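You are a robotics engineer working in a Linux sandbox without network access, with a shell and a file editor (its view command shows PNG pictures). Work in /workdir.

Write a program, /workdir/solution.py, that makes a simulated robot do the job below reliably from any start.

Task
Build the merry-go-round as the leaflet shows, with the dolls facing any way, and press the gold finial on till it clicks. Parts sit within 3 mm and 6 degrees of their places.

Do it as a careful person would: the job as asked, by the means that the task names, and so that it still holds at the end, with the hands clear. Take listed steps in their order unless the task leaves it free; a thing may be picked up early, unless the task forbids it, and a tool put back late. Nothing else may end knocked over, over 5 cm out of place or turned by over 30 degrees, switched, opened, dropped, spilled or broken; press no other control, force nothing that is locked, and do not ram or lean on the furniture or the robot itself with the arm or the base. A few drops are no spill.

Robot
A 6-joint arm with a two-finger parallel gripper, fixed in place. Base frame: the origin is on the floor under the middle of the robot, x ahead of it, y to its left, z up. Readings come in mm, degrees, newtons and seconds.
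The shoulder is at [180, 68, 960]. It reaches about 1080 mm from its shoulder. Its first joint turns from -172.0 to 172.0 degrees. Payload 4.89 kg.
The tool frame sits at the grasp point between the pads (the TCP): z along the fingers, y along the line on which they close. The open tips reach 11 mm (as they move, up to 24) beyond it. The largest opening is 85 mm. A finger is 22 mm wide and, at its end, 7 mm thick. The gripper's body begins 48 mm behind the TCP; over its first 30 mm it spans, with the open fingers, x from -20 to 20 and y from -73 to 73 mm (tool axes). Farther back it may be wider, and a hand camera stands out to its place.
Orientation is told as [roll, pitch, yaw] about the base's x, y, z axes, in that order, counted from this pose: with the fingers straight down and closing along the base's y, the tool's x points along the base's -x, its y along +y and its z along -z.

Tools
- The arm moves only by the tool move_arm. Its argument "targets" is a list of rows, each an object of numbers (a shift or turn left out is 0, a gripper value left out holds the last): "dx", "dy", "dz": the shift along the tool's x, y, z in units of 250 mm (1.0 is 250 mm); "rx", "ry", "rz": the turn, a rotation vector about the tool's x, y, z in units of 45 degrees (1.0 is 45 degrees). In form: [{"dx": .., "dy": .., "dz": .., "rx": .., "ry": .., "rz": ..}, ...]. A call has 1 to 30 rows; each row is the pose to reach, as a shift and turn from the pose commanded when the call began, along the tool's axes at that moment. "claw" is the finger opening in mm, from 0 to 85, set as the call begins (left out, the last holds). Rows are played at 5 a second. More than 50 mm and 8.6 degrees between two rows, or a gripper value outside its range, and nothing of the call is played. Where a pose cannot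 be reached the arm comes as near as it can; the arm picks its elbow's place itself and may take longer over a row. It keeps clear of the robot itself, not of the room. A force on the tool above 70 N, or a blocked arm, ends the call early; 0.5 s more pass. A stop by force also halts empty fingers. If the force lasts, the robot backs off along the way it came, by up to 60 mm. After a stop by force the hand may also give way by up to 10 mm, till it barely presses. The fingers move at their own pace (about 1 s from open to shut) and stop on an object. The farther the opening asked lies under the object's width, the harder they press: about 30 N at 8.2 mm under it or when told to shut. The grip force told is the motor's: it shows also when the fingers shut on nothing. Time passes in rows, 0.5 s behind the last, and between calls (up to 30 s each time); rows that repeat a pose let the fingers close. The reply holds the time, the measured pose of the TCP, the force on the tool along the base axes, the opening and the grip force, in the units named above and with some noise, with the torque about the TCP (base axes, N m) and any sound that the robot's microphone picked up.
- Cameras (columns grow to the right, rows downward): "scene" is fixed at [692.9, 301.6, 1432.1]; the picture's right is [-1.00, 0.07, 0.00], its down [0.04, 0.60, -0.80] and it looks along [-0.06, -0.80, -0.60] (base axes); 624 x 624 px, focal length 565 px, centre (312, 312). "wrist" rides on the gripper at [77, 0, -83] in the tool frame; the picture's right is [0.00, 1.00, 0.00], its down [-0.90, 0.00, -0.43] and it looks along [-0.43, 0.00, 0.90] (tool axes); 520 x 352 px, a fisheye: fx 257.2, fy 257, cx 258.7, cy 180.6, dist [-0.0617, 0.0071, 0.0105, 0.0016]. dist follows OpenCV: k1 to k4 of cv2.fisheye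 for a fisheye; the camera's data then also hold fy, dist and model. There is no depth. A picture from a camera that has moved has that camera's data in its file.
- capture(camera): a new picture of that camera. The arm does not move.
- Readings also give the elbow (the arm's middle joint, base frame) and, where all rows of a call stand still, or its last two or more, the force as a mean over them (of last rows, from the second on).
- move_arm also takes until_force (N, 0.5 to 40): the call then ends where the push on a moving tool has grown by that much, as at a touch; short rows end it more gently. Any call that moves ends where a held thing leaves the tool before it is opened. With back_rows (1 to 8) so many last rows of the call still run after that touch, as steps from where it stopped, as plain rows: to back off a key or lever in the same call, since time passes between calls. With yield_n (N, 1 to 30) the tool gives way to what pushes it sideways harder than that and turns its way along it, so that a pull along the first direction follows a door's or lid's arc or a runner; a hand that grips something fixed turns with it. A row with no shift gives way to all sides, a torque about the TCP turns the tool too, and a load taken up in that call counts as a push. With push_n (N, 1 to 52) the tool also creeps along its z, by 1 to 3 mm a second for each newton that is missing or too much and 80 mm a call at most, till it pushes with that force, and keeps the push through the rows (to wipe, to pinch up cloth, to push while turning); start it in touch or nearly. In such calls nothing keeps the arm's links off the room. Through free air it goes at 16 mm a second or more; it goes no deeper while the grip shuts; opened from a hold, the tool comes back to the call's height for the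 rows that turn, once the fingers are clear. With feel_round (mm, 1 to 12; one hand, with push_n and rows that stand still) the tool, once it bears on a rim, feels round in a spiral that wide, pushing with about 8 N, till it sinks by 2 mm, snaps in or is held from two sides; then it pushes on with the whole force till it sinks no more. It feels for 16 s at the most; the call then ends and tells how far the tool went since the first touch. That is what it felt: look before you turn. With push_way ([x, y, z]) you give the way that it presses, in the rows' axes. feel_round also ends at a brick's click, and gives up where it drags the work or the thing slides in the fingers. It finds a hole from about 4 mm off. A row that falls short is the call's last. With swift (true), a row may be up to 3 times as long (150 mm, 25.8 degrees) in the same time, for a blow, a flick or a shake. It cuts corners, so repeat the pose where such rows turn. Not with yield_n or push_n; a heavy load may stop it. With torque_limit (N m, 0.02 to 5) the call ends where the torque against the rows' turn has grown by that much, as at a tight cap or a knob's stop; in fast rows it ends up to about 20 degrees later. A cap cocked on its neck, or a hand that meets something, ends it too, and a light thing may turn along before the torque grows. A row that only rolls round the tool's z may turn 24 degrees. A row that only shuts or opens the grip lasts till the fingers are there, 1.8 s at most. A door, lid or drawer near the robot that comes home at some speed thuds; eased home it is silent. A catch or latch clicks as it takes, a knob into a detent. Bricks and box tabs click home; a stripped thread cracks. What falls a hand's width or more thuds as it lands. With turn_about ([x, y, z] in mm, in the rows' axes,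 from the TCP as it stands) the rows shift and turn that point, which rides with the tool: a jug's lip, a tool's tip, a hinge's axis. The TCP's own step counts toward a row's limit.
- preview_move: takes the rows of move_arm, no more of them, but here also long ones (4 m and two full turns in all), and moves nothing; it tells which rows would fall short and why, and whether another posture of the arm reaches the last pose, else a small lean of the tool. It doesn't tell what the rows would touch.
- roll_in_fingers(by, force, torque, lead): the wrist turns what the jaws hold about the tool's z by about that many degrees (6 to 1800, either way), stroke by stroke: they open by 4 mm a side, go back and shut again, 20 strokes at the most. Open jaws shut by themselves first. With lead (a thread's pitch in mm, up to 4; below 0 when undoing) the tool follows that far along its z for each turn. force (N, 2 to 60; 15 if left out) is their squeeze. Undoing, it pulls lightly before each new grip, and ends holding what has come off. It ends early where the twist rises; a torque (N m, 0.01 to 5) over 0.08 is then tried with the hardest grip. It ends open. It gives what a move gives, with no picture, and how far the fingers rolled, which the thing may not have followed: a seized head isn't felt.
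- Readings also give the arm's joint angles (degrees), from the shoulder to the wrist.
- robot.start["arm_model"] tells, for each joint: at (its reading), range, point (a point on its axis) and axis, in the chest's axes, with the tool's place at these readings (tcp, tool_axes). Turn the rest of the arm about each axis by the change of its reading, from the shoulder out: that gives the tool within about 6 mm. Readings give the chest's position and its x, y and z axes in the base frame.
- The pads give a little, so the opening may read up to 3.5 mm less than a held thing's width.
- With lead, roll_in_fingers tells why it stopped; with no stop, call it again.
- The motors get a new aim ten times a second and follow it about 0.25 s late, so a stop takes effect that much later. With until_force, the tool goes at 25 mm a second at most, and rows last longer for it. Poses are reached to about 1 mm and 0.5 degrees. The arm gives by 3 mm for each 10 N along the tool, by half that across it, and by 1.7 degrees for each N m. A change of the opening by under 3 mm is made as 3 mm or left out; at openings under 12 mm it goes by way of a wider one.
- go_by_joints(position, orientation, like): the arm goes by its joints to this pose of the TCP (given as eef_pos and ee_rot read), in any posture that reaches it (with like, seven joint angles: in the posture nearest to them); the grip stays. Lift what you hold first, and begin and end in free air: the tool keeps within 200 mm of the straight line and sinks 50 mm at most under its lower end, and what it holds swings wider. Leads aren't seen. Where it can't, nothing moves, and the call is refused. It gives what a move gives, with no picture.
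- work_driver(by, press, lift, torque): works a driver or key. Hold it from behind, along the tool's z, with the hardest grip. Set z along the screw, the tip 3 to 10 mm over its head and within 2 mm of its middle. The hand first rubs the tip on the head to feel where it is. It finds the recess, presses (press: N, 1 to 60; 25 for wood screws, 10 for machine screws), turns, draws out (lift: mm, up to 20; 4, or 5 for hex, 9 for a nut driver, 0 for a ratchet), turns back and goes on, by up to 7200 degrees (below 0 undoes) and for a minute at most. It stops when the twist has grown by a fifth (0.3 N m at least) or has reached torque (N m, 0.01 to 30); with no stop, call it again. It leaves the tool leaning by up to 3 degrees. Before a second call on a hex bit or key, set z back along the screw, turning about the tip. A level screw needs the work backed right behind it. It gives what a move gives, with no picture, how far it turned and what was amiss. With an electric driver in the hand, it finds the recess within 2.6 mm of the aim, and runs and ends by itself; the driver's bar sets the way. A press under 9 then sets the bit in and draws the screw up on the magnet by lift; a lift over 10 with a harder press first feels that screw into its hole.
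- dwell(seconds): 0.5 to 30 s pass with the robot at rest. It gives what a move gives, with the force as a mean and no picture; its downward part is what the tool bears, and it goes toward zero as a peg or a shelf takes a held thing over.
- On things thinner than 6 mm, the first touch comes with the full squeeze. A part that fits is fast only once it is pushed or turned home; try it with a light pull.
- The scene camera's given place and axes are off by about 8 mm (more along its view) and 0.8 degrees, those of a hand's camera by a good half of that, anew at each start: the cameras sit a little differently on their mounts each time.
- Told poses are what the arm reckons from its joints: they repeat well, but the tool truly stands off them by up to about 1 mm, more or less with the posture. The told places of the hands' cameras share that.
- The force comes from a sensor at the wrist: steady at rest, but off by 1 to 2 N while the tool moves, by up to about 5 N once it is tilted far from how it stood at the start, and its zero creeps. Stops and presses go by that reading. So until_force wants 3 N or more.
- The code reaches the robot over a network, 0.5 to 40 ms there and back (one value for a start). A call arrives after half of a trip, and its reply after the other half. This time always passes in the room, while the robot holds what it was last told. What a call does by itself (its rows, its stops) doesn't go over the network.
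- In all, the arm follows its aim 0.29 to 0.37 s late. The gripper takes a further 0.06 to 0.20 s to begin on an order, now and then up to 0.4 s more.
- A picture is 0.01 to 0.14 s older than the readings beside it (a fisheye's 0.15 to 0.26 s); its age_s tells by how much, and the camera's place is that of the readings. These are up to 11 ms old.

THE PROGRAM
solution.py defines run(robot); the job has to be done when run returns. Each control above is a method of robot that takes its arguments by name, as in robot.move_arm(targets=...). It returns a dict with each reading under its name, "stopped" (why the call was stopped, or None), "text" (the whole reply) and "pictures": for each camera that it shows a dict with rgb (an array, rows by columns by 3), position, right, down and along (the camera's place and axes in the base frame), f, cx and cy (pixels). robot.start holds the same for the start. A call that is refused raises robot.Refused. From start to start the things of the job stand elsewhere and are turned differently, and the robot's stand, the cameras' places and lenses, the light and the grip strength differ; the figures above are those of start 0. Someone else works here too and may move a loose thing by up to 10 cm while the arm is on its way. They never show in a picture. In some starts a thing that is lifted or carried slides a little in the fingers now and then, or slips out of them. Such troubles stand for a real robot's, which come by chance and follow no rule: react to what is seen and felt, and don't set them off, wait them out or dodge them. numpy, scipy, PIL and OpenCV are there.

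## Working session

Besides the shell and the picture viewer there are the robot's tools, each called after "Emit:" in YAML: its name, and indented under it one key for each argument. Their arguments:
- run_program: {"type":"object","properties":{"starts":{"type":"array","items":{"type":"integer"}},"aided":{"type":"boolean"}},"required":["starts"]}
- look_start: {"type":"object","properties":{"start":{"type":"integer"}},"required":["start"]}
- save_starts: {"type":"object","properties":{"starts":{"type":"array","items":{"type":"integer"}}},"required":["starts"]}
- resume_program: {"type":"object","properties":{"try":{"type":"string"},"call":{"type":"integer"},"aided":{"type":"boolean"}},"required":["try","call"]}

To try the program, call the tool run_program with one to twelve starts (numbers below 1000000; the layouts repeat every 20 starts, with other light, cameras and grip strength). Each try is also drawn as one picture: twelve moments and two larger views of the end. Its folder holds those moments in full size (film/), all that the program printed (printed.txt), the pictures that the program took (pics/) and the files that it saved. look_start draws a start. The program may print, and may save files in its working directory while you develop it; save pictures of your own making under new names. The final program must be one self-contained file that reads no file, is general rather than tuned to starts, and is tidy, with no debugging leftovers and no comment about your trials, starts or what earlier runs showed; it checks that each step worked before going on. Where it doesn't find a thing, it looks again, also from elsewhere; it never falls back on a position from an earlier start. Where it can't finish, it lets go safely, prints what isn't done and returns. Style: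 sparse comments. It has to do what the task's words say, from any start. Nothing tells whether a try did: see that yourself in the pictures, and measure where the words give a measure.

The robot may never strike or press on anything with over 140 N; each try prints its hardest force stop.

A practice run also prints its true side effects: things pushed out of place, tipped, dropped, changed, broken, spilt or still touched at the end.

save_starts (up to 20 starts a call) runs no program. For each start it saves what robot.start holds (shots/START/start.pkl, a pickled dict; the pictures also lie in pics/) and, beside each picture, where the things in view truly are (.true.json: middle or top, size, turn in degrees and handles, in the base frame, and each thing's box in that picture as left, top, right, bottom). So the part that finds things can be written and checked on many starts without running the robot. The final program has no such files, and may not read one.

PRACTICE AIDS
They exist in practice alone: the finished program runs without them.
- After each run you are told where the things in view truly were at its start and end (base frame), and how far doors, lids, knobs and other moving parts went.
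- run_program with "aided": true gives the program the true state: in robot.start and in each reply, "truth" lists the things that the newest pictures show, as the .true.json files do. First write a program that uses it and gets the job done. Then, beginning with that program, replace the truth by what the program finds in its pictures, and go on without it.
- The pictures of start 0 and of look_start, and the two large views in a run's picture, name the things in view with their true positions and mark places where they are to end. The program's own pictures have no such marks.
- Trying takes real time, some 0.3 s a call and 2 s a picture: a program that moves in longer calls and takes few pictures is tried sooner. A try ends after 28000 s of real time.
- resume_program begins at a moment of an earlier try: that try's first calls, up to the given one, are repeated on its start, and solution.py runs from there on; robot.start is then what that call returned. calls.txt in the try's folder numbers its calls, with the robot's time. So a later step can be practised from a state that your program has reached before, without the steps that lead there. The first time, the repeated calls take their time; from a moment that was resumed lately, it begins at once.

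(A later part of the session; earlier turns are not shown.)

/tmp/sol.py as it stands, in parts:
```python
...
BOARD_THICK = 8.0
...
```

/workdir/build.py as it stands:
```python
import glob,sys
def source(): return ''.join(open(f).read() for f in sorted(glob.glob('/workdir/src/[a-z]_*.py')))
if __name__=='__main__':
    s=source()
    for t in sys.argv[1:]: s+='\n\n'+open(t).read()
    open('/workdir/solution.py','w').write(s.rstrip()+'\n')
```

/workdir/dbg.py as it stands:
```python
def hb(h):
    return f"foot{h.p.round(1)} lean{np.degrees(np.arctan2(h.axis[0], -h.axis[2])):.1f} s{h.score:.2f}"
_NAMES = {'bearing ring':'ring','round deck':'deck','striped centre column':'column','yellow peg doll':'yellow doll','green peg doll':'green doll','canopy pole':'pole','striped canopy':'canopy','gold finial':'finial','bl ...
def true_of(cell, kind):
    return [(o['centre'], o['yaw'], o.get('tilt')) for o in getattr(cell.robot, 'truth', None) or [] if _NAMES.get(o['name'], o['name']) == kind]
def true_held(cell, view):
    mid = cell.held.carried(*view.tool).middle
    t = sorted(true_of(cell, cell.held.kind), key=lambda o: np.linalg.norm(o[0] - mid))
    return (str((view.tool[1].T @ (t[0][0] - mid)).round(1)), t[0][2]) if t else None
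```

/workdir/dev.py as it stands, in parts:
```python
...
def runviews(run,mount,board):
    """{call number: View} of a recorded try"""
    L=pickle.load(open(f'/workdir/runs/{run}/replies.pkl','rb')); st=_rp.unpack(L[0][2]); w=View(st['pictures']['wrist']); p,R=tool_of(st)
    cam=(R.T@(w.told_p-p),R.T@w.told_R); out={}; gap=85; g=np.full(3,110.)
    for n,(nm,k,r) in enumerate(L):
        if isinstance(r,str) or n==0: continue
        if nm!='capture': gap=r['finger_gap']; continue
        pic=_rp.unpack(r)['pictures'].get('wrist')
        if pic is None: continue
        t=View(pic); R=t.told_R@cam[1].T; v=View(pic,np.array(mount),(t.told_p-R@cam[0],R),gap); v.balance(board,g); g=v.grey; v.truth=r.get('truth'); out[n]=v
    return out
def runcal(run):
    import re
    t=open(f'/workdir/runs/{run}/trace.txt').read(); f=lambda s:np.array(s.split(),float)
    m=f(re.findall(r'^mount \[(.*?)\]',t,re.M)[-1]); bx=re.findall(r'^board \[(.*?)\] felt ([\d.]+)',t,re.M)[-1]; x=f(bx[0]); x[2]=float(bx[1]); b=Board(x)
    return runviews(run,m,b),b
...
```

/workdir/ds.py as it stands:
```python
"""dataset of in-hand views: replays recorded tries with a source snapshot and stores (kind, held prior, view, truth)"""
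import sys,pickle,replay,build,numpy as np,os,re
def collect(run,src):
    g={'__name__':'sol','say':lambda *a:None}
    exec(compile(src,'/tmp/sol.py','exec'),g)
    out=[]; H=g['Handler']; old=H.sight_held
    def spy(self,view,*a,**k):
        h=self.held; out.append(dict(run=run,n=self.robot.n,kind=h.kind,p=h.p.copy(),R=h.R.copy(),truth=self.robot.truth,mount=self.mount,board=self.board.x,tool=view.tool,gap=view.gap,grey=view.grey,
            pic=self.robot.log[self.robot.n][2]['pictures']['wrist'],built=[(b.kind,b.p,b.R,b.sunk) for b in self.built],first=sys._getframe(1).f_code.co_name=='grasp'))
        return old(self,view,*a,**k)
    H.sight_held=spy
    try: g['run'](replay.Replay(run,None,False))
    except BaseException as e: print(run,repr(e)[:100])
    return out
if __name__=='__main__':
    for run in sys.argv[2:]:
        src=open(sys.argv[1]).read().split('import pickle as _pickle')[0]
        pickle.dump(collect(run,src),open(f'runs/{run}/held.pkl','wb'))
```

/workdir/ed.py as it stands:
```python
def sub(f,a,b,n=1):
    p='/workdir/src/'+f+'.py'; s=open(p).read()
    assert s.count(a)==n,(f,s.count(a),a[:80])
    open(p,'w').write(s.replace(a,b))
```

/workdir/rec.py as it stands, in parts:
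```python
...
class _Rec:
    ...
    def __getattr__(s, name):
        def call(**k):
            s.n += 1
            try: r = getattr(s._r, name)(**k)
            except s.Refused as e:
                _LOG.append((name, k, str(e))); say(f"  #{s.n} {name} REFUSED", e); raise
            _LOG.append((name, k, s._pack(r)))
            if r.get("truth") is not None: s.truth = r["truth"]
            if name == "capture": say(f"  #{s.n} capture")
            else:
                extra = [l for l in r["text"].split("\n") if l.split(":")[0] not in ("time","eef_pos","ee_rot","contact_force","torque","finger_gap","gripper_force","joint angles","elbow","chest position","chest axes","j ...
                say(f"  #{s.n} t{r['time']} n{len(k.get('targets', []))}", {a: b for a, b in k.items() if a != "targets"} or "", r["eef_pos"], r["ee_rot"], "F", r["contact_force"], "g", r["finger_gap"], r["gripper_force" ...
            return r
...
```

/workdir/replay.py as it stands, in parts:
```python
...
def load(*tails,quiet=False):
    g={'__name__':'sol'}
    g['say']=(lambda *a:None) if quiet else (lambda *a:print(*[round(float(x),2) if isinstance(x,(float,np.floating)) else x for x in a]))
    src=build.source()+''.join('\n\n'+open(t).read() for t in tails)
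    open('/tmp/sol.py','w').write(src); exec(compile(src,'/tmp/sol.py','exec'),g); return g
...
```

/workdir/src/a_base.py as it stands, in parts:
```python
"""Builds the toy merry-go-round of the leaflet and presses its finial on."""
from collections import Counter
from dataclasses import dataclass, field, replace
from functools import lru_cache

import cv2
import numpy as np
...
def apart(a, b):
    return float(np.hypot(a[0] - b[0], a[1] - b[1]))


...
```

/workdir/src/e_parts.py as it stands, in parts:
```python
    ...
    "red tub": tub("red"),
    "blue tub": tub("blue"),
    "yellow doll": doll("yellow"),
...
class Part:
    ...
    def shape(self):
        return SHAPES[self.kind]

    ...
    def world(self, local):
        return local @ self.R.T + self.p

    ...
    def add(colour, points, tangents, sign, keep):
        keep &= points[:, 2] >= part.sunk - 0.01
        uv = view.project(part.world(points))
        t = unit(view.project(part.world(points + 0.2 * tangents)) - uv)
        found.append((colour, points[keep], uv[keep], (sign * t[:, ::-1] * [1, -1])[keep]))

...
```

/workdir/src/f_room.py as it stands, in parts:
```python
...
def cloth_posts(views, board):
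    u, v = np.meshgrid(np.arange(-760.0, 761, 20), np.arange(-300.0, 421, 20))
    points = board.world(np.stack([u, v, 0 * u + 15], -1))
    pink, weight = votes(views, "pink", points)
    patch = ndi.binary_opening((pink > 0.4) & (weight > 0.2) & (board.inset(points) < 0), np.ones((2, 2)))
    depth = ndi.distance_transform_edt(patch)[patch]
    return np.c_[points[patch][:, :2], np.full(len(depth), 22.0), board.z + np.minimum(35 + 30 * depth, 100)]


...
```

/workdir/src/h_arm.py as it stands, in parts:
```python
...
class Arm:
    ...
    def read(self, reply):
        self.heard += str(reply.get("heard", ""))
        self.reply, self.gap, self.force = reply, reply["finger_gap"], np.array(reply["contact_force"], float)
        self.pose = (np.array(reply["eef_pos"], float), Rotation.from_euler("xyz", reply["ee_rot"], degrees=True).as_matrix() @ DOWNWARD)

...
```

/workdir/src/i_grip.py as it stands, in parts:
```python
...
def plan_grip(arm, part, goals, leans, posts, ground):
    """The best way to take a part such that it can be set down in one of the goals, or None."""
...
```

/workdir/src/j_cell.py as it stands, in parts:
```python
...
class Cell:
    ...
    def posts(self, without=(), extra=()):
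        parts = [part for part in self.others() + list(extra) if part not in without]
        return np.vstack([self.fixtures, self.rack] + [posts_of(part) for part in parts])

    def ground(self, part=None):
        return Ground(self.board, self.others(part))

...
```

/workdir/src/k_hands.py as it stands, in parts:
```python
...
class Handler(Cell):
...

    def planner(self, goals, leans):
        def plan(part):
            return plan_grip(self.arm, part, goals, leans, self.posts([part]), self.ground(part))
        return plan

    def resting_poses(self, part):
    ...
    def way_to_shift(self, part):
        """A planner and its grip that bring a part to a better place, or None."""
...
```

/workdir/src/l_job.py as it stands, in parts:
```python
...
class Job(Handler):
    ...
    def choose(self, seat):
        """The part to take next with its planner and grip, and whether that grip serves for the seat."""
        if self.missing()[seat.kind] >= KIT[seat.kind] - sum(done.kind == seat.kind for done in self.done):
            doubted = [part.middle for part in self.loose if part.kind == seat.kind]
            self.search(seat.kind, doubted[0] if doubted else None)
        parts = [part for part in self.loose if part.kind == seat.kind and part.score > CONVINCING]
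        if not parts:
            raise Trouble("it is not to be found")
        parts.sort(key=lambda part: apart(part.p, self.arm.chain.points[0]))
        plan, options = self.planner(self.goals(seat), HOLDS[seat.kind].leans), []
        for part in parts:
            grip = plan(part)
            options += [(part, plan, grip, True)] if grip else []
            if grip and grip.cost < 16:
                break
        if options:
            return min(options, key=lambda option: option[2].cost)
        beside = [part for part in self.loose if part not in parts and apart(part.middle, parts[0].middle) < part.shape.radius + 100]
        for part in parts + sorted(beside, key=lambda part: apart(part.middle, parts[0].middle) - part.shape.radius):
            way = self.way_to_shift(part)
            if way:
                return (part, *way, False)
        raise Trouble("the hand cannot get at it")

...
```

View /workdir/v/a.png

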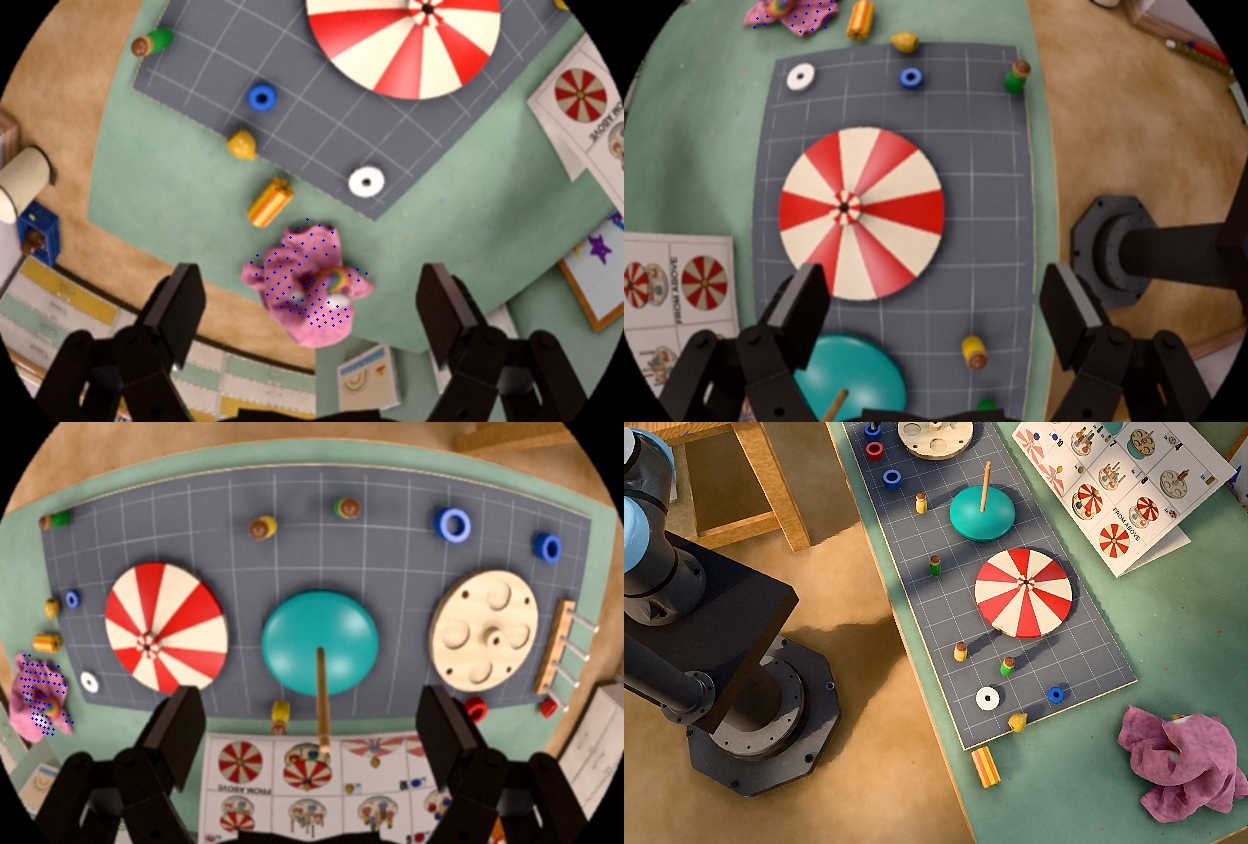

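```bash
cd /workdir; cat > /tmp/e.py <<'E'
from ed import sub
sub('f_room','''    u, v = np.meshgrid(np.arange(-760.0, 761, 20), np.arange(-300.0, 421, 20))
    points = board.world(np.stack([u, v, 0 * u + 15], -1))
''','''    u, v = np.meshgrid(np.arange(-760.0, 761, 14), np.arange(-300.0, 421, 14))
    points = board.world(np.stack([u, v, 0 * u - 3], -1))
''')
sub('f_room','''    depth = ndi.distance_transform_edt(patch)[patch]
    return np.c_[points[patch][:, :2], np.full(len(depth), 22.0), board.z + np.minimum(35 + 30 * depth, 100)]''',
'''    depth = 14 * ndi.distance_transform_edt(ndi.binary_fill_holes(patch))
    return np.c_[points[depth > 0][:, :2], np.full((depth > 0).sum(), 10.0), board.z - BOARD_THICK + np.minimum(1.2 * depth[depth > 0], 85)]''')
sub('k_hands','''    def planner(self, goals, leans):
        def plan(part):
            return plan_grip(self.arm, part, goals, leans, self.posts([part]), self.ground(part))
        return plan
''','''    def planner(self, goals, leans):
        def plan(part, without=()):
            return plan_grip(self.arm, part, goals, leans, self.posts([part, *without]), self.ground(part))
        return plan
''')
sub('l_job','''        beside = [part for part in self.loose if part not in parts and apart(part.middle, parts[0].middle) < part.shape.radius + 100]
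        for part in parts + sorted(beside, key=lambda part: apart(part.middle, parts[0].middle) - part.shape.radius):
            way = self.way_to_shift(part)
            if way:
                return (part, *way, False)
''','''        beside = [part for part in self.loose if part not in parts and apart(part.middle, parts[0].middle) < part.shape.radius + 150]
        beside.sort(key=lambda part: apart(part.middle, parts[0].middle) - part.shape.radius)
        for part in chain(parts, (part for part in beside if plan(parts[0], [part])), beside):
            way = self.way_to_shift(part)
            if way:
                return (part, *way, False)
''')
sub('a_base','from functools import lru_cache\n','from functools import lru_cache\nimport itertools\n')
sub('l_job','in chain(parts,','in itertools.chain(parts,')
sub('a_base','from collections import Counter\nfrom dataclasses import dataclass, field, replace\nfrom functools import lru_cache\nimport itertools\n','import itertools\nfrom collections import Counter\nfrom dataclasses import dataclass, field, replace\nfrom functools import lru_cache\n')
E
./py /tmp/e.py; (./py t_plan.py 14  > /tmp/oa 2>&1 & ./py t_plan.py 12 4  > /tmp/ob 2>&1; wait); cat /tmp/oa /tmp/ob
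```

```text
start 14 {}
   ring ring upright 937 True 18 foot[11.9  0.  23.2] lean-40.0 s0.75 roll 0 1.0 s
   column column lying 936 True 25 foot[-23.7   0.   25.1] lean64.0 s0.83 roll 0 0.4 s
   red tub pole upright 892 False 28 foot[-27.    0.   55.5] lean30.0 s0.64 roll 0 9.6 s
   red tub red tub leaning 963 True 35 foot[-18.9   0.   26.9] lean56.0 s0.62 roll 0 1.6 s
   yellow doll yellow doll upright 861 True 17 foot[-2.   0.  36.9] lean0.0 s0.69 roll 0 1.5 s
   pole pole upright 709 True 18 foot[-14.9  -0.   59.5] lean15.0 s1.00 roll 0 8.0 s
   pole pole upright 767 True 20 foot[-14.9  -0.   59.5] lean15.0 s0.75 roll 0 7.4 s
   finial finial lying 825 True 18 foot[-11.9  -0.   21.1] lean72.0 s0.79 roll -15 0.3 s
start 12 {}
   ring ring upright 700 True 27 foot[12.4 -0.  23.7] lean-40.0 s0.75 roll 0 0.9 s
   column column lying 775 True 25 foot[-23.7   0.   25.1] lean64.0 s0.86 roll 0 0.4 s
start 4 {}
   ring ring upright 948 True 19 foot[-12.1  -0.   22.4] lean54.0 s0.78 roll 1 1.1 s
   yellow doll yellow doll upright 816 True 22 foot[-2.  -0.  36.9] lean0.0 s0.70 roll 0 2.3 s
```

```bash
cd /workdir
cat > audit.py <<'E'
"""audit.py NNN [starts..]: what truly happened in aided tries"""
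import sys,pickle,glob,re,numpy as np
from scipy.spatial.transform import Rotation as Ro
np.set_printoptions(precision=1,suppress=True,linewidth=200)
def audit(run):
    L=pickle.load(open(run+'/replies.pkl','rb')); tr=open(run+'/trace.txt').read()
    print('==',run[5:],'t',[r['time'] for _,_,r in L if isinstance(r,dict) and 'time' in r][-1],'calls',len(L),'pics',tr.count('capture'),'misses',[int(m) for m in re.findall(r'misses (\d+)\n(?!  #.*\n(?:  #.*\n)*  lined)',tr) if m!='0'],'SLID',tr.count('SLID'),open(run+'/printed.txt').read().strip()[-300:].replace('\n',' | '))
    objs=[]; tool=None; grip=0; gap=85; maxf=(0,0)
    for n,(nm,k,r) in enumerate(L):
        if not isinstance(r,dict): continue
        if 'eef_pos' in r:
            tool=(np.array(r['eef_pos']),Ro.from_euler('xyz',r['ee_rot'],degrees=True).as_matrix()@np.diag([-1.,1,-1])); grip=r['gripper_force']; gap=r['finger_gap']
            maxf=max(maxf,(round(np.linalg.norm(r['contact_force'])),n))
        T=r.get('truth') or []; used=set()
        pairs=sorted((min(np.linalg.norm(o['p']-t['centre']),np.linalg.norm(tool[1]@o['loc']+tool[0]-t['centre']) if o['held'] else 1e9),i,j) for i,o in enumerate(objs) for j,t in enumerate(T) if o['name']==t['name'])
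        match={}
        for d,i,j in pairs:
            full=sum(o['name']==T[j]['name'] for o in objs)>={'canopy pole':4}.get(T[j]['name'],2 if 'tub' in T[j]['name'] or 'doll' in T[j]['name'] else 1)
            if i not in used and j not in match and (d<25 or full): match[j]=i; used.add(i)
        for j,t in enumerate(T):
            p=np.array(t['centre'],float); loc=tool[1].T@(p-tool[0]); held=grip>8 and gap>4 and np.linalg.norm(loc)<48 and abs(loc[1])<4
            if j not in match: objs.append(dict(name=t['name'],p=p,loc=loc,held=held,n=n,tilt=t['tilt'],yaw=t['yaw'])); continue
            o=objs[match[j]]; d=np.linalg.norm(p-o['p'])
            if o['held'] and held:
                if np.linalg.norm(loc-o['loc'])>2.6: print(f'   #{o["n"]}-{n} slid',t['name'],o['loc'],'->',loc,'tilt',o['tilt'],t['tilt'],'down',-tool[1][2])
                else: loc=0.7*o['loc']+0.3*loc
            elif o['held']:
                e=np.linalg.norm(tool[1]@o['loc']+tool[0]-p)
                if e>8 and n-o['n']==1: print(f'   #{o["n"]}-{n} left hand',t['name'],o['p'],'->',p,'tilt',t['tilt'],'gap',gap)
            elif not held and (d>3 or abs(t['tilt']-o['tilt'])>5) and (n-o['n']==1 or d<150): print(f'   #{o["n"]}-{n} moved',t['name'],o['p'],'->',p,'tilt',o['tilt'],t['tilt'],'tcp dist',round(np.linalg.norm(loc)))
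            o.update(p=p,loc=loc,held=held,n=n,tilt=t['tilt'],yaw=t['yaw'])
    Z={'bearing ring':(770,0),'round deck':(790,0),'striped centre column':(834,0),'red tub':(795,56),'blue tub':(795,56),'yellow peg doll':(817,56),'green peg doll':(817,56),'canopy pole':(820,76),'striped canopy':(880,0),'blue collar':(910,0),'gold finial':(933,0)}
    c=[o for o in objs if o['name']=='round deck'][0]
    bad=[(o['name'],o['p'],o['tilt'],o['n']) for o in objs if o['name'] in Z and (abs(o['p'][2]-Z[o['name']][0])>1.5 or abs(np.linalg.norm((o['p']-c['p'])[:2])-Z[o['name']][1])>2.5 or 4<o['tilt']<176)]
    yw={o['name'][-6:]:round((o['yaw']+135+per/2)%per-per/2) for o in objs for nme,per in (('round deck',90),('striped canopy',60),('striped centre column',60)) if o['name']==nme}
    print('   end:',len([o for o in objs if o['name'] in Z]),'parts; off:',bad if len(bad)<4 else len(bad),yw,'maxF',maxf)
for run in sorted(glob.glob(f'runs/{sys.argv[1]}_start*'),key=lambda r:int(r.split('start')[1])):
    if len(sys.argv)<3 or run.split('start')[1] in sys.argv[2:]: audit(run)
E
./py audit.py 012; python3 build.py dbg.py rec.py
```

```text
== 012_start0 t 653.1 calls 366 pics 59 misses [1, 1, 7] SLID 0 s |     lists = [turned(upright, 15)] + [turned(lying, 30) + turned(flipped, 30)] * (shape.radius < 1.2 * shape.height) |                                     ~~~~~~~~~~~~~~~~~~~~~~~~~~~~~~~~~~~~~~~~~~^~~~~~~~~~~~~~~~~~~~~~~~~~~~~~~~~~~~~ | TypeError: can't multiply sequence by non-int of type 'numpy.bool'
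   end: 16 parts; off: 6 {'d deck': 3, 'column': 2, 'canopy': 0} maxF (5, 248)
== 012_start1 t 705.3 calls 374 pics 69 misses [1, 1] SLID 0 s |     lists = [turned(upright, 15)] + [turned(lying, 30) + turned(flipped, 30)] * (shape.radius < 1.2 * shape.height) |                                     ~~~~~~~~~~~~~~~~~~~~~~~~~~~~~~~~~~~~~~~~~~^~~~~~~~~~~~~~~~~~~~~~~~~~~~~~~~~~~~~ | TypeError: can't multiply sequence by non-int of type 'numpy.bool'
   end: 16 parts; off: 6 {'d deck': -1, 'column': -1, 'canopy': 0} maxF (7, 162)
== 012_start4 t 1037.3 calls 555 pics 93 misses [1, 1, 1, 3] SLID 0 The merry-go-round is built.
   #341-342 left hand blue tub [ 526. -504.  795.] -> [ 526. -504.  795.] tilt 0 gap 22.4
   #446-447 moved canopy pole [ 642. -544.  820.] -> [ 641. -543.  823.] tilt 0 2 tcp dist 160
   #447-448 moved canopy pole [ 641. -543.  823.] -> [ 642. -543.  820.] tilt 2 0 tcp dist 161
   end: 16 parts; off: [] {'d deck': 1, 'column': -29, 'canopy': 2} maxF (15, 547)
== 012_start8 t 413.6 calls 227 pics 39 misses [2] SLID 0 s |     lists = [turned(upright, 15)] + [turned(lying, 30) + turned(flipped, 30)] * (shape.radius < 1.2 * shape.height) |                                     ~~~~~~~~~~~~~~~~~~~~~~~~~~~~~~~~~~~~~~~~~~^~~~~~~~~~~~~~~~~~~~~~~~~~~~~~~~~~~~~ | TypeError: can't multiply sequence by non-int of type 'numpy.bool'
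   end: 16 parts; off: 9 {'d deck': 0, 'column': -9, 'canopy': -8} maxF (4, 225)
```

Emit:
run_program:
  starts: [22,23,26,29,32,34,36,37]
  aided: true

```text
start 22: the program ran to its end; ended at 853 s after 492 calls; force stops 0; side effects: none; picture: runs/014_start22/film.png
truly, at the start (base frame, mm): bearing ring middle [272.0, -866.0, 752.0], turned -135.0 degrees; round deck middle [650.0, -415.0, 764.0], turned -24.0 degrees; striped centre column middle [219.0, -789.0, 776.0], turned -43.0 degrees; red tub middle [857.0, -276.0, 755.0], turned 86.0 degrees; yellow peg doll middle [351.0, -525.0, 776.0], turned 4.0 degrees; canopy pole middle [725.0, -230.0, 790.0], turned -135.0 degrees; blue tub middle [598.0, -223.0, 759.0], turned -135.0 degrees; green peg doll middle [413.0, -461.0, 776.0], turned 32.0 degrees; canopy pole middle [757.0, -262.0, 790.0], turned -135.0 degrees; red tub middle [569.0, -279.0, 759.0], turned 129.0 degrees; yellow peg doll middle [204.0, -675.0, 776.0], turned 85.0 degrees; canopy pole middle [788.0, -293.0, 790.0], turned -135.0 degrees; blue tub middle [461.0, -372.0, 759.0], turned -22.0 degrees; green peg doll middle [81.0, -664.0, 776.0], turned 78.0 degrees; canopy pole middle [820.0, -325.0, 790.0], turned -135.0 degrees; striped canopy middle [336.0, -718.0, 773.0], turned -135.0 degrees
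truly, at the end (base frame, mm): round deck middle [495.0, -545.0, 790.0], turned -45.0 degrees; red tub middle [535.0, -505.0, 795.0], turned 50.0 degrees; canopy pole middle [571.0, -545.0, 820.0], turned -100.0 degrees; blue tub middle [455.0, -505.0, 795.0], turned -160.0 degrees; yellow peg doll middle [534.0, -505.0, 817.0], turned 81.0 degrees; canopy pole middle [495.0, -469.0, 820.0], turned -160.0 degrees; striped canopy middle [495.0, -545.0, 880.0], turned -135.0 degrees; blue collar middle [495.0, -545.0, 910.0], turned -114.0 degrees; gold finial middle [495.0, -545.0, 933.0], turned -140.0 degrees; grey project board middle [463.0, -513.0, 752.0], turned -135.0 degrees; merry-go-round plinth middle [495.0, -545.0, 837.0], turned -135.0 degrees
The merry-go-round is built.

start 23: the program ran to its end; ended at 838 s after 462 calls; force stops 0; side effects: none; picture: runs/014_start23/film.png
truly, at the start (base frame, mm): bearing ring middle [55.0, -573.0, 752.0], turned -74.0 degrees; round deck middle [647.0, -255.0, 764.0], turned -157.0 degrees; striped centre column middle [100.0, -641.0, 768.0], turned -39.0 degrees; red tub middle [631.0, -14.0, 759.0], turned -121.0 degrees; yellow peg doll middle [225.0, -469.0, 776.0], turned -34.0 degrees; canopy pole middle [725.0, -89.0, 790.0], turned -135.0 degrees; blue tub middle [597.0, -81.0, 759.0], turned -135.0 degrees; green peg doll middle [202.0, -529.0, 776.0], turned 69.0 degrees; canopy pole middle [757.0, -120.0, 790.0], turned -135.0 degrees; red tub middle [544.0, -134.0, 759.0], turned -135.0 degrees; yellow peg doll middle [450.0, -512.0, 776.0], turned -165.0 degrees; canopy pole middle [788.0, -152.0, 790.0], turned -135.0 degrees; blue tub middle [399.0, -304.0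, 759.0], turned -80.0 degrees; green peg doll middle [134.0, -669.0, 768.0], turned -129.0 degrees; canopy pole middle [820.0, -184.0, 790.0], turned -135.0 degrees; striped canopy middle [336.0, -576.0, 773.0], turned -135.0 degrees
truly, at the end (base frame, mm): round deck middle [495.0, -404.0, 790.0], turned -134.0 degrees; red tub middle [535.0, -364.0, 795.0], turned 173.0 degrees; canopy pole middle [571.0, -402.0, 820.0], turned -102.0 degrees; blue tub middle [455.0, -366.0, 795.0], turned -169.0 degrees; yellow peg doll middle [535.0, -364.0, 817.0], turned -44.0 degrees; canopy pole middle [494.0, -328.0, 820.0], turned -159.0 degrees; green peg doll middle [455.0, -365.0, 817.0], turned -105.0 degrees; canopy pole middle [419.0, -406.0, 820.0], turned 148.0 degrees; striped canopy middle [495.0, -404.0, 880.0], turned -134.0 degrees; blue collar middle [495.0, -404.0, 910.0], turned -118.0 degrees; gold finial middle [495.0, -404.0, 933.0], turned -89.0 degrees; grey project board middle [463.0, -371.0, 752.0], turned -135.0 degrees; merry-go-round plinth middle [495.0, -404.0, 837.0], turned -135.0 degrees
The merry-go-round is built.

start 26: the program ran to its end; ended at 0 s after 0 calls; force stops 0; side effects: none; picture: runs/014_start26/film.png
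truly, at the start (base frame, mm): bearing ring middle [362.0, -812.0, 752.0], turned -52.0 degrees; round deck middle [735.0, -318.0, 764.0], turned -135.0 degrees; striped centre column middle [177.0, -756.0, 754.0], turned -41.0 degrees; red tub middle [684.0, -62.0, 759.0], turned 59.0 degrees; yellow peg doll middle [298.0, -536.0, 776.0], turned -130.0 degrees; canopy pole middle [795.0, -159.0, 790.0], turned -135.0 degrees; blue tub middle [668.0, -152.0, 759.0], turned -135.0 degrees; green peg doll middle [503.0, -344.0, 776.0], turned 139.0 degrees; canopy pole middle [827.0, -191.0, 790.0], turned -135.0 degrees; red tub middle [615.0, -205.0, 759.0], turned -135.0 degrees; yellow peg doll middle [247.0, -569.0, 776.0], turned -135.0 degrees; canopy pole middle [859.0, -223.0, 790.0], turned -135.0 degrees; blue tub middle [576.0, -289.0, 759.0], turned -90.0 degrees; green peg doll middle [180.0, -611.0, 776.0], turned -7.0 degrees; canopy pole middle [891.0, -255.0, 790.0], turned -135.0 degrees; striped canopy middle [407.0, -647.0, 773.0], turned -135.0 degrees
truly, at the end (base frame, mm): bearing ring middle [362.0, -812.0, 752.0], turned -52.0 degrees; round deck middle [735.0, -318.0, 764.0], turned -135.0 degrees; striped centre column middle [177.0, -756.0, 754.0], turned -41.0 degrees; red tub middle [684.0, -62.0, 759.0], turned 59.0 degrees; yellow peg doll middle [298.0, -536.0, 776.0], turned -130.0 degrees; canopy pole middle [795.0, -159.0, 790.0], turned -135.0 degrees; blue tub middle [668.0, -152.0, 759.0], turned -135.0 degrees; green peg doll middle [503.0, -344.0, 776.0], turned 139.0 degrees; canopy pole middle [827.0, -191.0, 790.0], turned -135.0 degrees; red tub middle [615.0, -205.0, 759.0], turned -135.0 degrees; yellow peg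 doll middle [247.0, -569.0, 776.0], turned -135.0 degrees; canopy pole middle [859.0, -223.0, 790.0], turned -135.0 degrees; blue tub middle [576.0, -289.0, 759.0], turned -90.0 degrees; green peg doll middle [180.0, -611.0, 776.0], turned -7.0 degrees; canopy pole middle [891.0, -255.0, 790.0], turned -135.0 degrees; striped canopy middle [407.0, -647.0, 773.0], turned -135.0 degrees
Stopped: there is no free way to the next pose.
The hand could not draw back: there is no free way to the next pose.
Not done: ring, deck, column, red tub, red tub, blue tub, blue tub, yellow doll, yellow doll, green doll, green doll, pole, pole, pole, pole, canopy, collar, finial.

start 29: the program ran to its end; ended at 1000 s after 571 calls; force stops 0; side effects: none; picture: runs/014_start29/film.png
truly, at the start (base frame, mm): bearing ring middle [173.0, -773.0, 749.0], turned 51.0 degrees; round deck middle [710.0, -366.0, 764.0], turned -42.0 degrees; striped centre column middle [218.0, -675.0, 776.0], turned -147.0 degrees; red tub middle [726.0, -135.0, 759.0], turned -72.0 degrees; yellow peg doll middle [327.0, -559.0, 776.0], turned -133.0 degrees; canopy pole middle [760.0, -194.0, 790.0], turned -135.0 degrees; blue tub middle [665.0, -210.0, 759.0], turned -141.0 degrees; green peg doll middle [281.0, -576.0, 776.0], turned 55.0 degrees; canopy pole middle [792.0, -226.0, 790.0], turned -135.0 degrees; red tub middle [580.0, -240.0, 759.0], turned -135.0 degrees; yellow peg doll middle [443.0, -420.0, 776.0], turned -146.0 degrees; canopy pole middle [824.0, -258.0, 790.0], turned -135.0 degrees; blue tub middle [508.0, -346.0, 759.0], turned 178.0 degrees; green peg doll middle [267.0, -742.0, 776.0], turned 171.0 degrees; canopy pole middle [856.0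, -290.0, 790.0], turned -135.0 degrees; striped canopy middle [401.0, -663.0, 773.0], turned 140.0 degrees
truly, at the end (base frame, mm): round deck middle [531.0, -509.0, 790.0], turned -45.0 degrees; canopy pole middle [455.0, -510.0, 820.0], turned -14.0 degrees; blue tub middle [491.0, -470.0, 795.0], turned 32.0 degrees; red tub middle [491.0, -550.0, 795.0], turned -102.0 degrees; yellow peg doll middle [491.0, -549.0, 817.0], turned -107.0 degrees; canopy pole middle [532.0, -585.0, 820.0], turned 180.0 degrees; canopy pole middle [530.0, -433.0, 820.0], turned -160.0 degrees; striped canopy middle [531.0, -510.0, 880.0], turned 166.0 degrees; blue collar middle [531.0, -509.0, 910.0], turned 170.0 degrees; gold finial middle [530.0, -509.0, 933.0], turned 159.0 degrees; grey project board middle [499.0, -477.0, 752.0], turned -135.0 degrees
red tub: a move was stopped in row 4: the held thing left the tool; the commanded pose is now the measured one
green doll: a move was stopped in row 8: the held thing left the tool; the commanded pose is now the measured one
pole: a move was stopped in row 8: the held thing left the tool; the commanded pose is now the measured one
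The merry-go-round is built.

start 32: the program ran to its end; ended at 3320 s after 1675 calls; force stops 0; side effects: none; picture: runs/014_start32/film.png
truly, at the start (base frame, mm): bearing ring middle [135.0, -630.0, 752.0], turned -48.0 degrees; round deck middle [670.0, -282.0, 764.0], turned 122.0 degrees; striped centre column middle [29.0, -669.0, 754.0], turned -45.0 degrees; red tub middle [668.0, -27.0, 757.0], turned -79.0 degrees; yellow peg doll middle [453.0, -349.0, 776.0], turned -36.0 degrees; canopy pole middle [725.0, -159.0, 790.0], turned -135.0 degrees; blue tub middle [598.0, -152.0, 759.0], turned -135.0 degrees; green peg doll middle [328.0, -438.0, 776.0], turned -120.0 degrees; canopy pole middle [757.0, -191.0, 790.0], turned -135.0 degrees; red tub middle [547.0, -185.0, 759.0], turned -63.0 degrees; yellow peg doll middle [188.0, -554.0, 776.0], turned -135.0 degrees; canopy pole middle [788.0, -223.0, 790.0], turned -135.0 degrees; blue tub middle [491.0, -258.0, 759.0], turned -135.0 degrees; green peg doll middle [198.0, -642.0, 776.0], turned -66.0 degrees; canopy pole middle [820.0, -255.0, 790.0], turned -135.0 degrees; striped canopy middle [356.0, -617.0, 773.0], turned -49.0 degrees
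truly, at the end (base frame, mm): round deck middle [495.0, -474.0, 790.0], turned 135.0 degrees; striped centre column middle [495.0, -474.0, 834.0], turned -105.0 degrees; red tub middle [535.0, -435.0, 795.0], turned -116.0 degrees; yellow peg doll middle [456.0, -513.0, 817.0], turned -67.0 degrees; canopy pole middle [571.0, -474.0, 820.0], turned 119.0 degrees; blue tub middle [457.0, -434.0, 795.0], turned -160.0 degrees; green peg doll middle [535.0, -514.0, 817.0], turned -104.0 degrees; canopy pole middle [495.0, -550.0, 820.0], turned 21.0 degrees; red tub middle [457.0, -513.0, 795.0], turned -97.0 degrees; yellow peg doll middle [535.0, -435.0, 817.0], turned -111.0 degrees; canopy pole middle [496.0, -398.0, 820.0], turned -160.0 degrees; blue tub middle [535.0, -513.0, 795.0], turned -150.0 degrees; green peg doll middle [456.0, -434.0, 817.0], turned -70.0 degrees; canopy pole middle [419.0, -474.0, 820.0], turned 152.0 degrees; striped canopy middle [356.0, -617.0, 773.0], turned -49.0 degrees; blue collar middle [191.0, -738.0, 753.0], turned 96.0 degrees
yellow doll: it could not be taken
yellow doll: it could not be taken
The red tub was felt to go home, but is not clearly seen there.
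yellow doll: the hand cannot get at it
yellow doll: the hand cannot get at it
yellow doll: the hand cannot get at it
yellow doll: the hand cannot get at it
Stopped: the yellow doll could not be fitted.
Not done: yellow doll, canopy, collar, finial.

start 34: the program ran to its end; ended at 901 s after 533 calls; force stops 0; side effects: none; picture: runs/014_start34/film.png
truly, at the start (base frame, mm): bearing ring middle [449.0, -831.0, 752.0], turned -135.0 degrees; round deck middle [821.0, -335.0, 764.0], turned 44.0 degrees; striped centre column middle [335.0, -841.0, 754.0], turned -48.0 degrees; red tub middle [1075.0, -295.0, 756.0], turned -93.0 degrees; yellow peg doll middle [528.0, -449.0, 776.0], turned -151.0 degrees; canopy pole middle [902.0, -195.0, 790.0], turned -135.0 degrees; blue tub middle [788.0, -183.0, 759.0], turned 48.0 degrees; green peg doll middle [574.0, -375.0, 776.0], turned 158.0 degrees; canopy pole middle [933.0, -226.0, 790.0], turned -135.0 degrees; red tub middle [921.0, -417.0, 759.0], turned -41.0 degrees; yellow peg doll middle [703.0, -614.0, 776.0], turned -30.0 degrees; canopy pole middle [965.0, -258.0, 790.0], turned -135.0 degrees; blue tub middle [668.0, -294.0, 759.0], turned -135.0 degrees; green peg doll middle [276.0, -623.0, 776.0], turned -17.0 degrees; canopy pole middle [997.0, -290.0, 790.0], turned -135.0 degrees; striped canopy middle [512.0, -642.0, 773.0], turned 59.0 degrees
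truly, at the end (base frame, mm): round deck middle [672.0, -509.0, 790.0], turned 45.0 degrees; yellow peg doll middle [633.0, -549.0, 817.0], turned -164.0 degrees; canopy pole middle [673.0, -585.0, 820.0], turned 169.0 degrees; blue tub middle [632.0, -470.0, 795.0], turned 54.0 degrees; canopy pole middle [596.0, -510.0, 820.0], turned 25.0 degrees; red tub middle [633.0, -550.0, 795.0], turned 35.0 degrees; striped canopy middle [672.0, -509.0, 880.0], turned 46.0 degrees; blue collar middle [672.0, -509.0, 910.0], turned 3.0 degrees; gold finial middle [672.0, -509.0, 933.0], turned 158.0 degrees; grey project board middle [640.0, -477.0, 752.0], turned -135.0 degrees; merry-go-round plinth middle [672.0, -509.0, 837.0], turned -135.0 degrees
pole: a move was stopped in row 7: the held thing left the tool; the commanded pose is now the measured one
The merry-go-round is built.

start 36: the program ran to its end; ended at 902 s after 530 calls; force stops 0; side effects: none; picture: runs/014_start36/film.png
truly, at the start (base frame, mm): bearing ring middle [210.0, -725.0, 752.0], turned -137.0 degrees; round deck middle [667.0, -217.0, 764.0], turned 58.0 degrees; striped centre column middle [136.0, -700.0, 754.0], turned 136.0 degrees; red tub middle [798.0, -85.0, 757.0], turned -33.0 degrees; yellow peg doll middle [431.0, -267.0, 776.0], turned -138.0 degrees; canopy pole middle [725.0, -88.0, 790.0], turned -135.0 degrees; blue tub middle [598.0, -81.0, 759.0], turned -135.0 degrees; green peg doll middle [323.0, -383.0, 776.0], turned -86.0 degrees; canopy pole middle [757.0, -120.0, 790.0], turned -135.0 degrees; red tub middle [544.0, -134.0, 759.0], turned -135.0 degrees; yellow peg doll middle [188.0, -484.0, 776.0], turned -135.0 degrees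; canopy pole middle [788.0, -152.0, 790.0], turned -135.0 degrees; blue tub middle [491.0, -187.0, 759.0], turned -135.0 degrees; green peg doll middle [83.0, -556.0, 776.0], turned -130.0 degrees; canopy pole middle [820.0, -184.0, 790.0], turned -135.0 degrees; striped canopy middle [381.0, -551.0, 773.0], turned -139.0 degrees
truly, at the end (base frame, mm): round deck middle [495.0, -403.0, 790.0], turned 45.0 degrees; yellow peg doll middle [456.0, -443.0, 817.0], turned -102.0 degrees; blue tub middle [455.0, -363.0, 795.0], turned -171.0 degrees; canopy pole middle [495.0, -479.0, 820.0], turned 20.0 degrees; red tub middle [455.0, -443.0, 795.0], turned -170.0 degrees; canopy pole middle [495.0, -327.0, 820.0], turned -160.0 degrees; green peg doll middle [455.0, -363.0, 817.0], turned -65.0 degrees; canopy pole middle [419.0, -403.0, 820.0], turned -13.0 degrees; striped canopy middle [495.0, -403.0, 880.0], turned -135.0 degrees; blue collar middle [494.0, -403.0, 910.0], turned -139.0 degrees; gold finial middle [495.0, -403.0, 933.0], turned -99.0 degrees; grey project board middle [463.0, -371.0, 752.0], turned -135.0 degrees; merry-go-round plinth middle [495.0, -403.0, 837.0], turned -135.0 degrees
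pole: a move was stopped in row 5: the held thing left the tool; the commanded pose is now the measured one
The merry-go-round is built.

start 37: the program ran to its end; ended at 1022 s after 613 calls; force stops 0; side effects: none; picture: runs/014_start37/film.png
truly, at the start (base frame, mm): bearing ring middle [347.0, -817.0, 752.0], turned 158.0 degrees; round deck middle [792.0, -406.0, 764.0], turned -79.0 degrees; striped centre column middle [199.0, -714.0, 776.0], turned 155.0 degrees; red tub middle [925.0, -212.0, 757.0], turned 24.0 degrees; yellow peg doll middle [435.0, -555.0, 776.0], turned 136.0 degrees; canopy pole middle [866.0, -230.0, 790.0], turned -135.0 degrees; blue tub middle [748.0, -198.0, 759.0], turned 149.0 degrees; green peg doll middle [374.0, -633.0, 776.0], turned -20.0 degrees; canopy pole middle [898.0, -262.0, 790.0], turned -135.0 degrees; red tub middle [686.0, -276.0, 759.0], turned -135.0 degrees; yellow peg doll middle [447.0, -506.0, 776.0], turned -139.0 degrees; canopy pole middle [930.0, -293.0, 790.0], turned -135.0 degrees; blue tub middle [528.0, -482.0, 759.0], turned -74.0 degrees; green peg doll middle [314.0, -687.0, 776.0], turned -161.0 degrees; canopy pole middle [962.0, -325.0, 790.0], turned -135.0 degrees; striped canopy middle [491.0, -712.0, 773.0], turned -141.0 degrees
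truly, at the end (base frame, mm): round deck middle [643.0, -543.0, 790.0], turned -41.0 degrees; blue tub middle [601.0, -507.0, 795.0], turned 159.0 degrees; canopy pole middle [648.0, -619.0, 820.0], turned -46.0 degrees; red tub middle [606.0, -586.0, 795.0], turned -156.0 degrees; yellow peg doll middle [606.0, -586.0, 817.0], turned -149.0 degrees; canopy pole middle [638.0, -467.0, 820.0], turned -157.0 degrees; green peg doll middle [600.0, -507.0, 817.0], turned -91.0 degrees; canopy pole middle [568.0, -548.0, 820.0], turned -137.0 degrees; striped canopy middle [643.0, -542.0, 880.0], turned 169.0 degrees; blue collar middle [643.0, -543.0, 910.0], turned -168.0 degrees; gold finial middle [643.0, -543.0, 933.0], turned -117.0 degrees; grey project board middle [604.0, -513.0, 752.0], turned -135.0 degrees; merry-go-round plinth middle [643.0, -543.0, 837.0], turned -128.0 degrees
canopy: it does not go home
The merry-go-round is built.
```

```bash
cd /workdir; cp runs/014_start22/solution.py snap/014.py; ./py audit.py 014 22 23 29 32 34 36 37 | cut -c1-210
```

```text
== 014_start22 t 852.8 calls 493 pics 85 misses [1, 1, 1] SLID 1 The merry-go-round is built.
   #308-309 left hand canopy pole [ 757. -262.  790.] -> [ 757. -262.  790.] tilt 0 gap 9.9
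   #397-398 moved canopy pole [ 571. -545.  820.] -> [ 570. -545.  823.] tilt 0 2 tcp dist 154
   #398-399 moved canopy pole [ 570. -545.  823.] -> [ 571. -545.  820.] tilt 2 0 tcp dist 155
   end: 16 parts; off: [] {'d deck': 0, 'column': 0, 'canopy': 0} maxF (14, 485)
== 014_start23 t 837.6 calls 463 pics 82 misses [1, 1, 1] SLID 0 The merry-go-round is built.
   #291-292 left hand canopy pole [ 757. -120.  790.] -> [ 757. -120.  790.] tilt 0 gap 10.0
   end: 16 parts; off: [] {'d deck': 1, 'column': 14, 'canopy': 1} maxF (11, 455)
== 014_start29 t 999.8 calls 572 pics 113 misses [1, 1] SLID 0  tool; the commanded pose is now the measured one | green doll: a move was stopped in row 8: the held thing left the tool; the commanded pose is no
   #124-125 left hand red tub [ 580. -241.  831.] -> [ 582. -242.  759.] tilt 0 gap 28.9
   #304-305 left hand green peg doll [ 266. -741.  848.] -> [ 386. -524.  759.] tilt 93 gap 13.3
   #369-370 left hand canopy pole [ 760. -194.  866.] -> [ 673. -311.  753.] tilt 90 gap 0.0
   #466-467 moved canopy pole [ 606. -509.  820.] -> [ 605. -509.  823.] tilt 0 2 tcp dist 171
   #468-469 moved canopy pole [ 605. -509.  823.] -> [ 607. -509.  820.] tilt 2 0 tcp dist 174
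   end: 16 parts; off: [] {'d deck': 0, 'column': 0, 'canopy': 1} maxF (14, 564)
== 014_start32 t 3319.9 calls 1676 pics 596 misses [5, 3, 1, 1] SLID 1 was felt to go home, but is not clearly seen there. | yellow doll: the hand cannot get at it | yellow doll: the hand cannot get at it | yel
   #359-360 moved yellow peg doll [ 533. -434.  817.] -> [ 536. -435.  816.] tilt 0 2 tcp dist 57
   #359-360 moved green peg doll [ 454. -435.  817.] -> [ 457. -433.  818.] tilt 0 2 tcp dist 124
   #406-407 moved canopy pole [ 494. -550.  820.] -> [ 494. -549.  823.] tilt 0 2 tcp dist 154
   #407-408 moved canopy pole [ 494. -549.  823.] -> [ 494. -550.  820.] tilt 2 0 tcp dist 155
   #432-433 moved canopy pole [ 571. -475.  820.] -> [ 570. -474.  823.] tilt 0 2 tcp dist 156
   #433-434 moved canopy pole [ 570. -474.  823.] -> [ 571. -474.  820.] tilt 2 0 tcp dist 158
   end: 16 parts; off: [('striped canopy', array([ 356., -617.,  773.]), 0, 1675)] {'d deck': 0, 'column': -30, 'canopy': 26} maxF (4, 1319)
== 014_start34 t 901.4 calls 534 pics 90 misses [3, 1, 1] SLID 0 pole: a move was stopped in row 7: the held thing left the tool; the commanded pose is now the measured one | The merry-go-round is built.
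   #129-130 slid red tub [ 5.5 -1.6 22.6] -> [ 7.1  0.7 22.9] tilt 0 1 down [ 0.2 -0.   1. ]
   #150-151 left hand canopy pole [ 965. -258.  790.] -> [ 965. -258.  790.] tilt 0 gap 10.1
   #389-390 left hand canopy pole [ 932. -227.  865.] -> [ 774. -371.  753.] tilt 90 gap 0.0
   #417-418 moved canopy pole [ 673. -585.  820.] -> [ 674. -584.  823.] tilt 0 2 tcp dist 154
   #418-419 moved canopy pole [ 674. -584.  823.] -> [ 674. -585.  820.] tilt 2 0 tcp dist 156
   end: 16 parts; off: [] {'d deck': 0, 'column': -30, 'canopy': 1} maxF (14, 526)
== 014_start36 t 901.9 calls 531 pics 87 misses [1, 5, 3, 4] SLID 0 pole: a move was stopped in row 5: the held thing left the tool; the commanded pose is now the measured one | The merry-go-round is built.
   #385-386 left hand canopy pole [ 820. -184.  918.] -> [ 713. -221.  753.] tilt 90 gap 0.0
   #405-406 moved canopy pole [ 571. -404.  820.] -> [ 570. -403.  823.] tilt 0 2 tcp dist 171
   #406-407 moved canopy pole [ 570. -403.  823.] -> [ 571. -403.  820.] tilt 2 0 tcp dist 172
   end: 16 parts; off: [] {'d deck': 0, 'column': -29, 'canopy': 0} maxF (14, 522)
== 014_start37 t 1021.6 calls 614 pics 92 misses [1, 1, 8, 1, 8] SLID 1 canopy: it does not go home | The merry-go-round is built.
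   #82-83 slid striped centre column [-2.5  0.1  5.4] -> [-6.6 -0.3  6.4] tilt 0 9 down [-0.8  0.   0.5]
   #357-358 moved canopy pole [ 635. -620.  820.] -> [ 636. -619.  823.] tilt 0 2 tcp dist 152
   #358-359 moved canopy pole [ 636. -619.  823.] -> [ 636. -621.  820.] tilt 2 0 tcp dist 154
   #382-383 moved canopy pole [ 712. -545.  820.] -> [ 711. -545.  823.] tilt 0 2 tcp dist 153
   #383-384 moved canopy pole [ 711. -545.  823.] -> [ 713. -545.  820.] tilt 2 0 tcp dist 155
   #405-406 slid striped canopy [-2.1  0.2 36.6] -> [-1.6 -0.  41.6] tilt 0 0 down [0. 0. 1.]
   #463-464 moved bearing ring [ 636. -545.  770.] -> [ 643. -543.  771.] tilt 0 1 tcp dist 152
   #463-464 moved round deck [ 636. -545.  790.] -> [ 643. -543.  791.] tilt 0 1 tcp dist 132
   #463-464 moved striped centre column [ 636. -545.  834.] -> [ 643. -541.  836.] tilt 0 1 tcp dist 87
   #463-464 moved red tub [ 676. -506.  795.] -> [ 680. -500.  795.] tilt 0 1 tcp dist 139
   #463-464 moved yellow peg doll [ 676. -506.  817.] -> [ 680. -500.  817.] tilt 0 1 tcp dist 119
   #463-464 moved canopy pole [ 712. -546.  820.] -> [ 719. -537.  821.] tilt 0 1 tcp dist 127
   #463-464 moved blue tub [ 596. -506.  795.] -> [ 601. -506.  795.] tilt 0 1 tcp dist 138
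   #463-464 moved green peg doll [ 675. -584.  817.] -> [ 685. -578.  819.] tilt 0 1 tcp dist 119
   #463-464 moved canopy pole [ 636. -621.  820.] -> [ 648. -618.  823.] tilt 0 1 tcp dist 128
   #463-464 moved red tub [ 596. -585.  795.] -> [ 606. -585.  797.] tilt 0 1 tcp dist 139
   #463-464 moved yellow peg doll [ 596. -585.  817.] -> [ 605. -585.  819.] tilt 0 1 tcp dist 120
   #463-464 moved canopy pole [ 636. -469.  820.] -> [ 638. -466.  820.] tilt 0 1 tcp dist 126
   #463-464 moved blue tub [ 675. -585.  795.] -> [ 685. -579.  797.] tilt 0 1 tcp dist 139
   #463-464 moved green peg doll [ 596. -506.  817.] -> [ 600. -506.  817.] tilt 0 1 tcp dist 118
   #463-464 moved canopy pole [ 560. -545.  820.] -> [ 567. -545.  821.] tilt 0 4 tcp dist 127
   #464-465 moved canopy pole [ 648. -618.  823.] -> [ 648. -619.  820.] tilt 1 0 tcp dist 128
   end: 16 parts; off: [] {'d deck': 4, 'column': 4, 'canopy': 4} maxF (19, 606)
```

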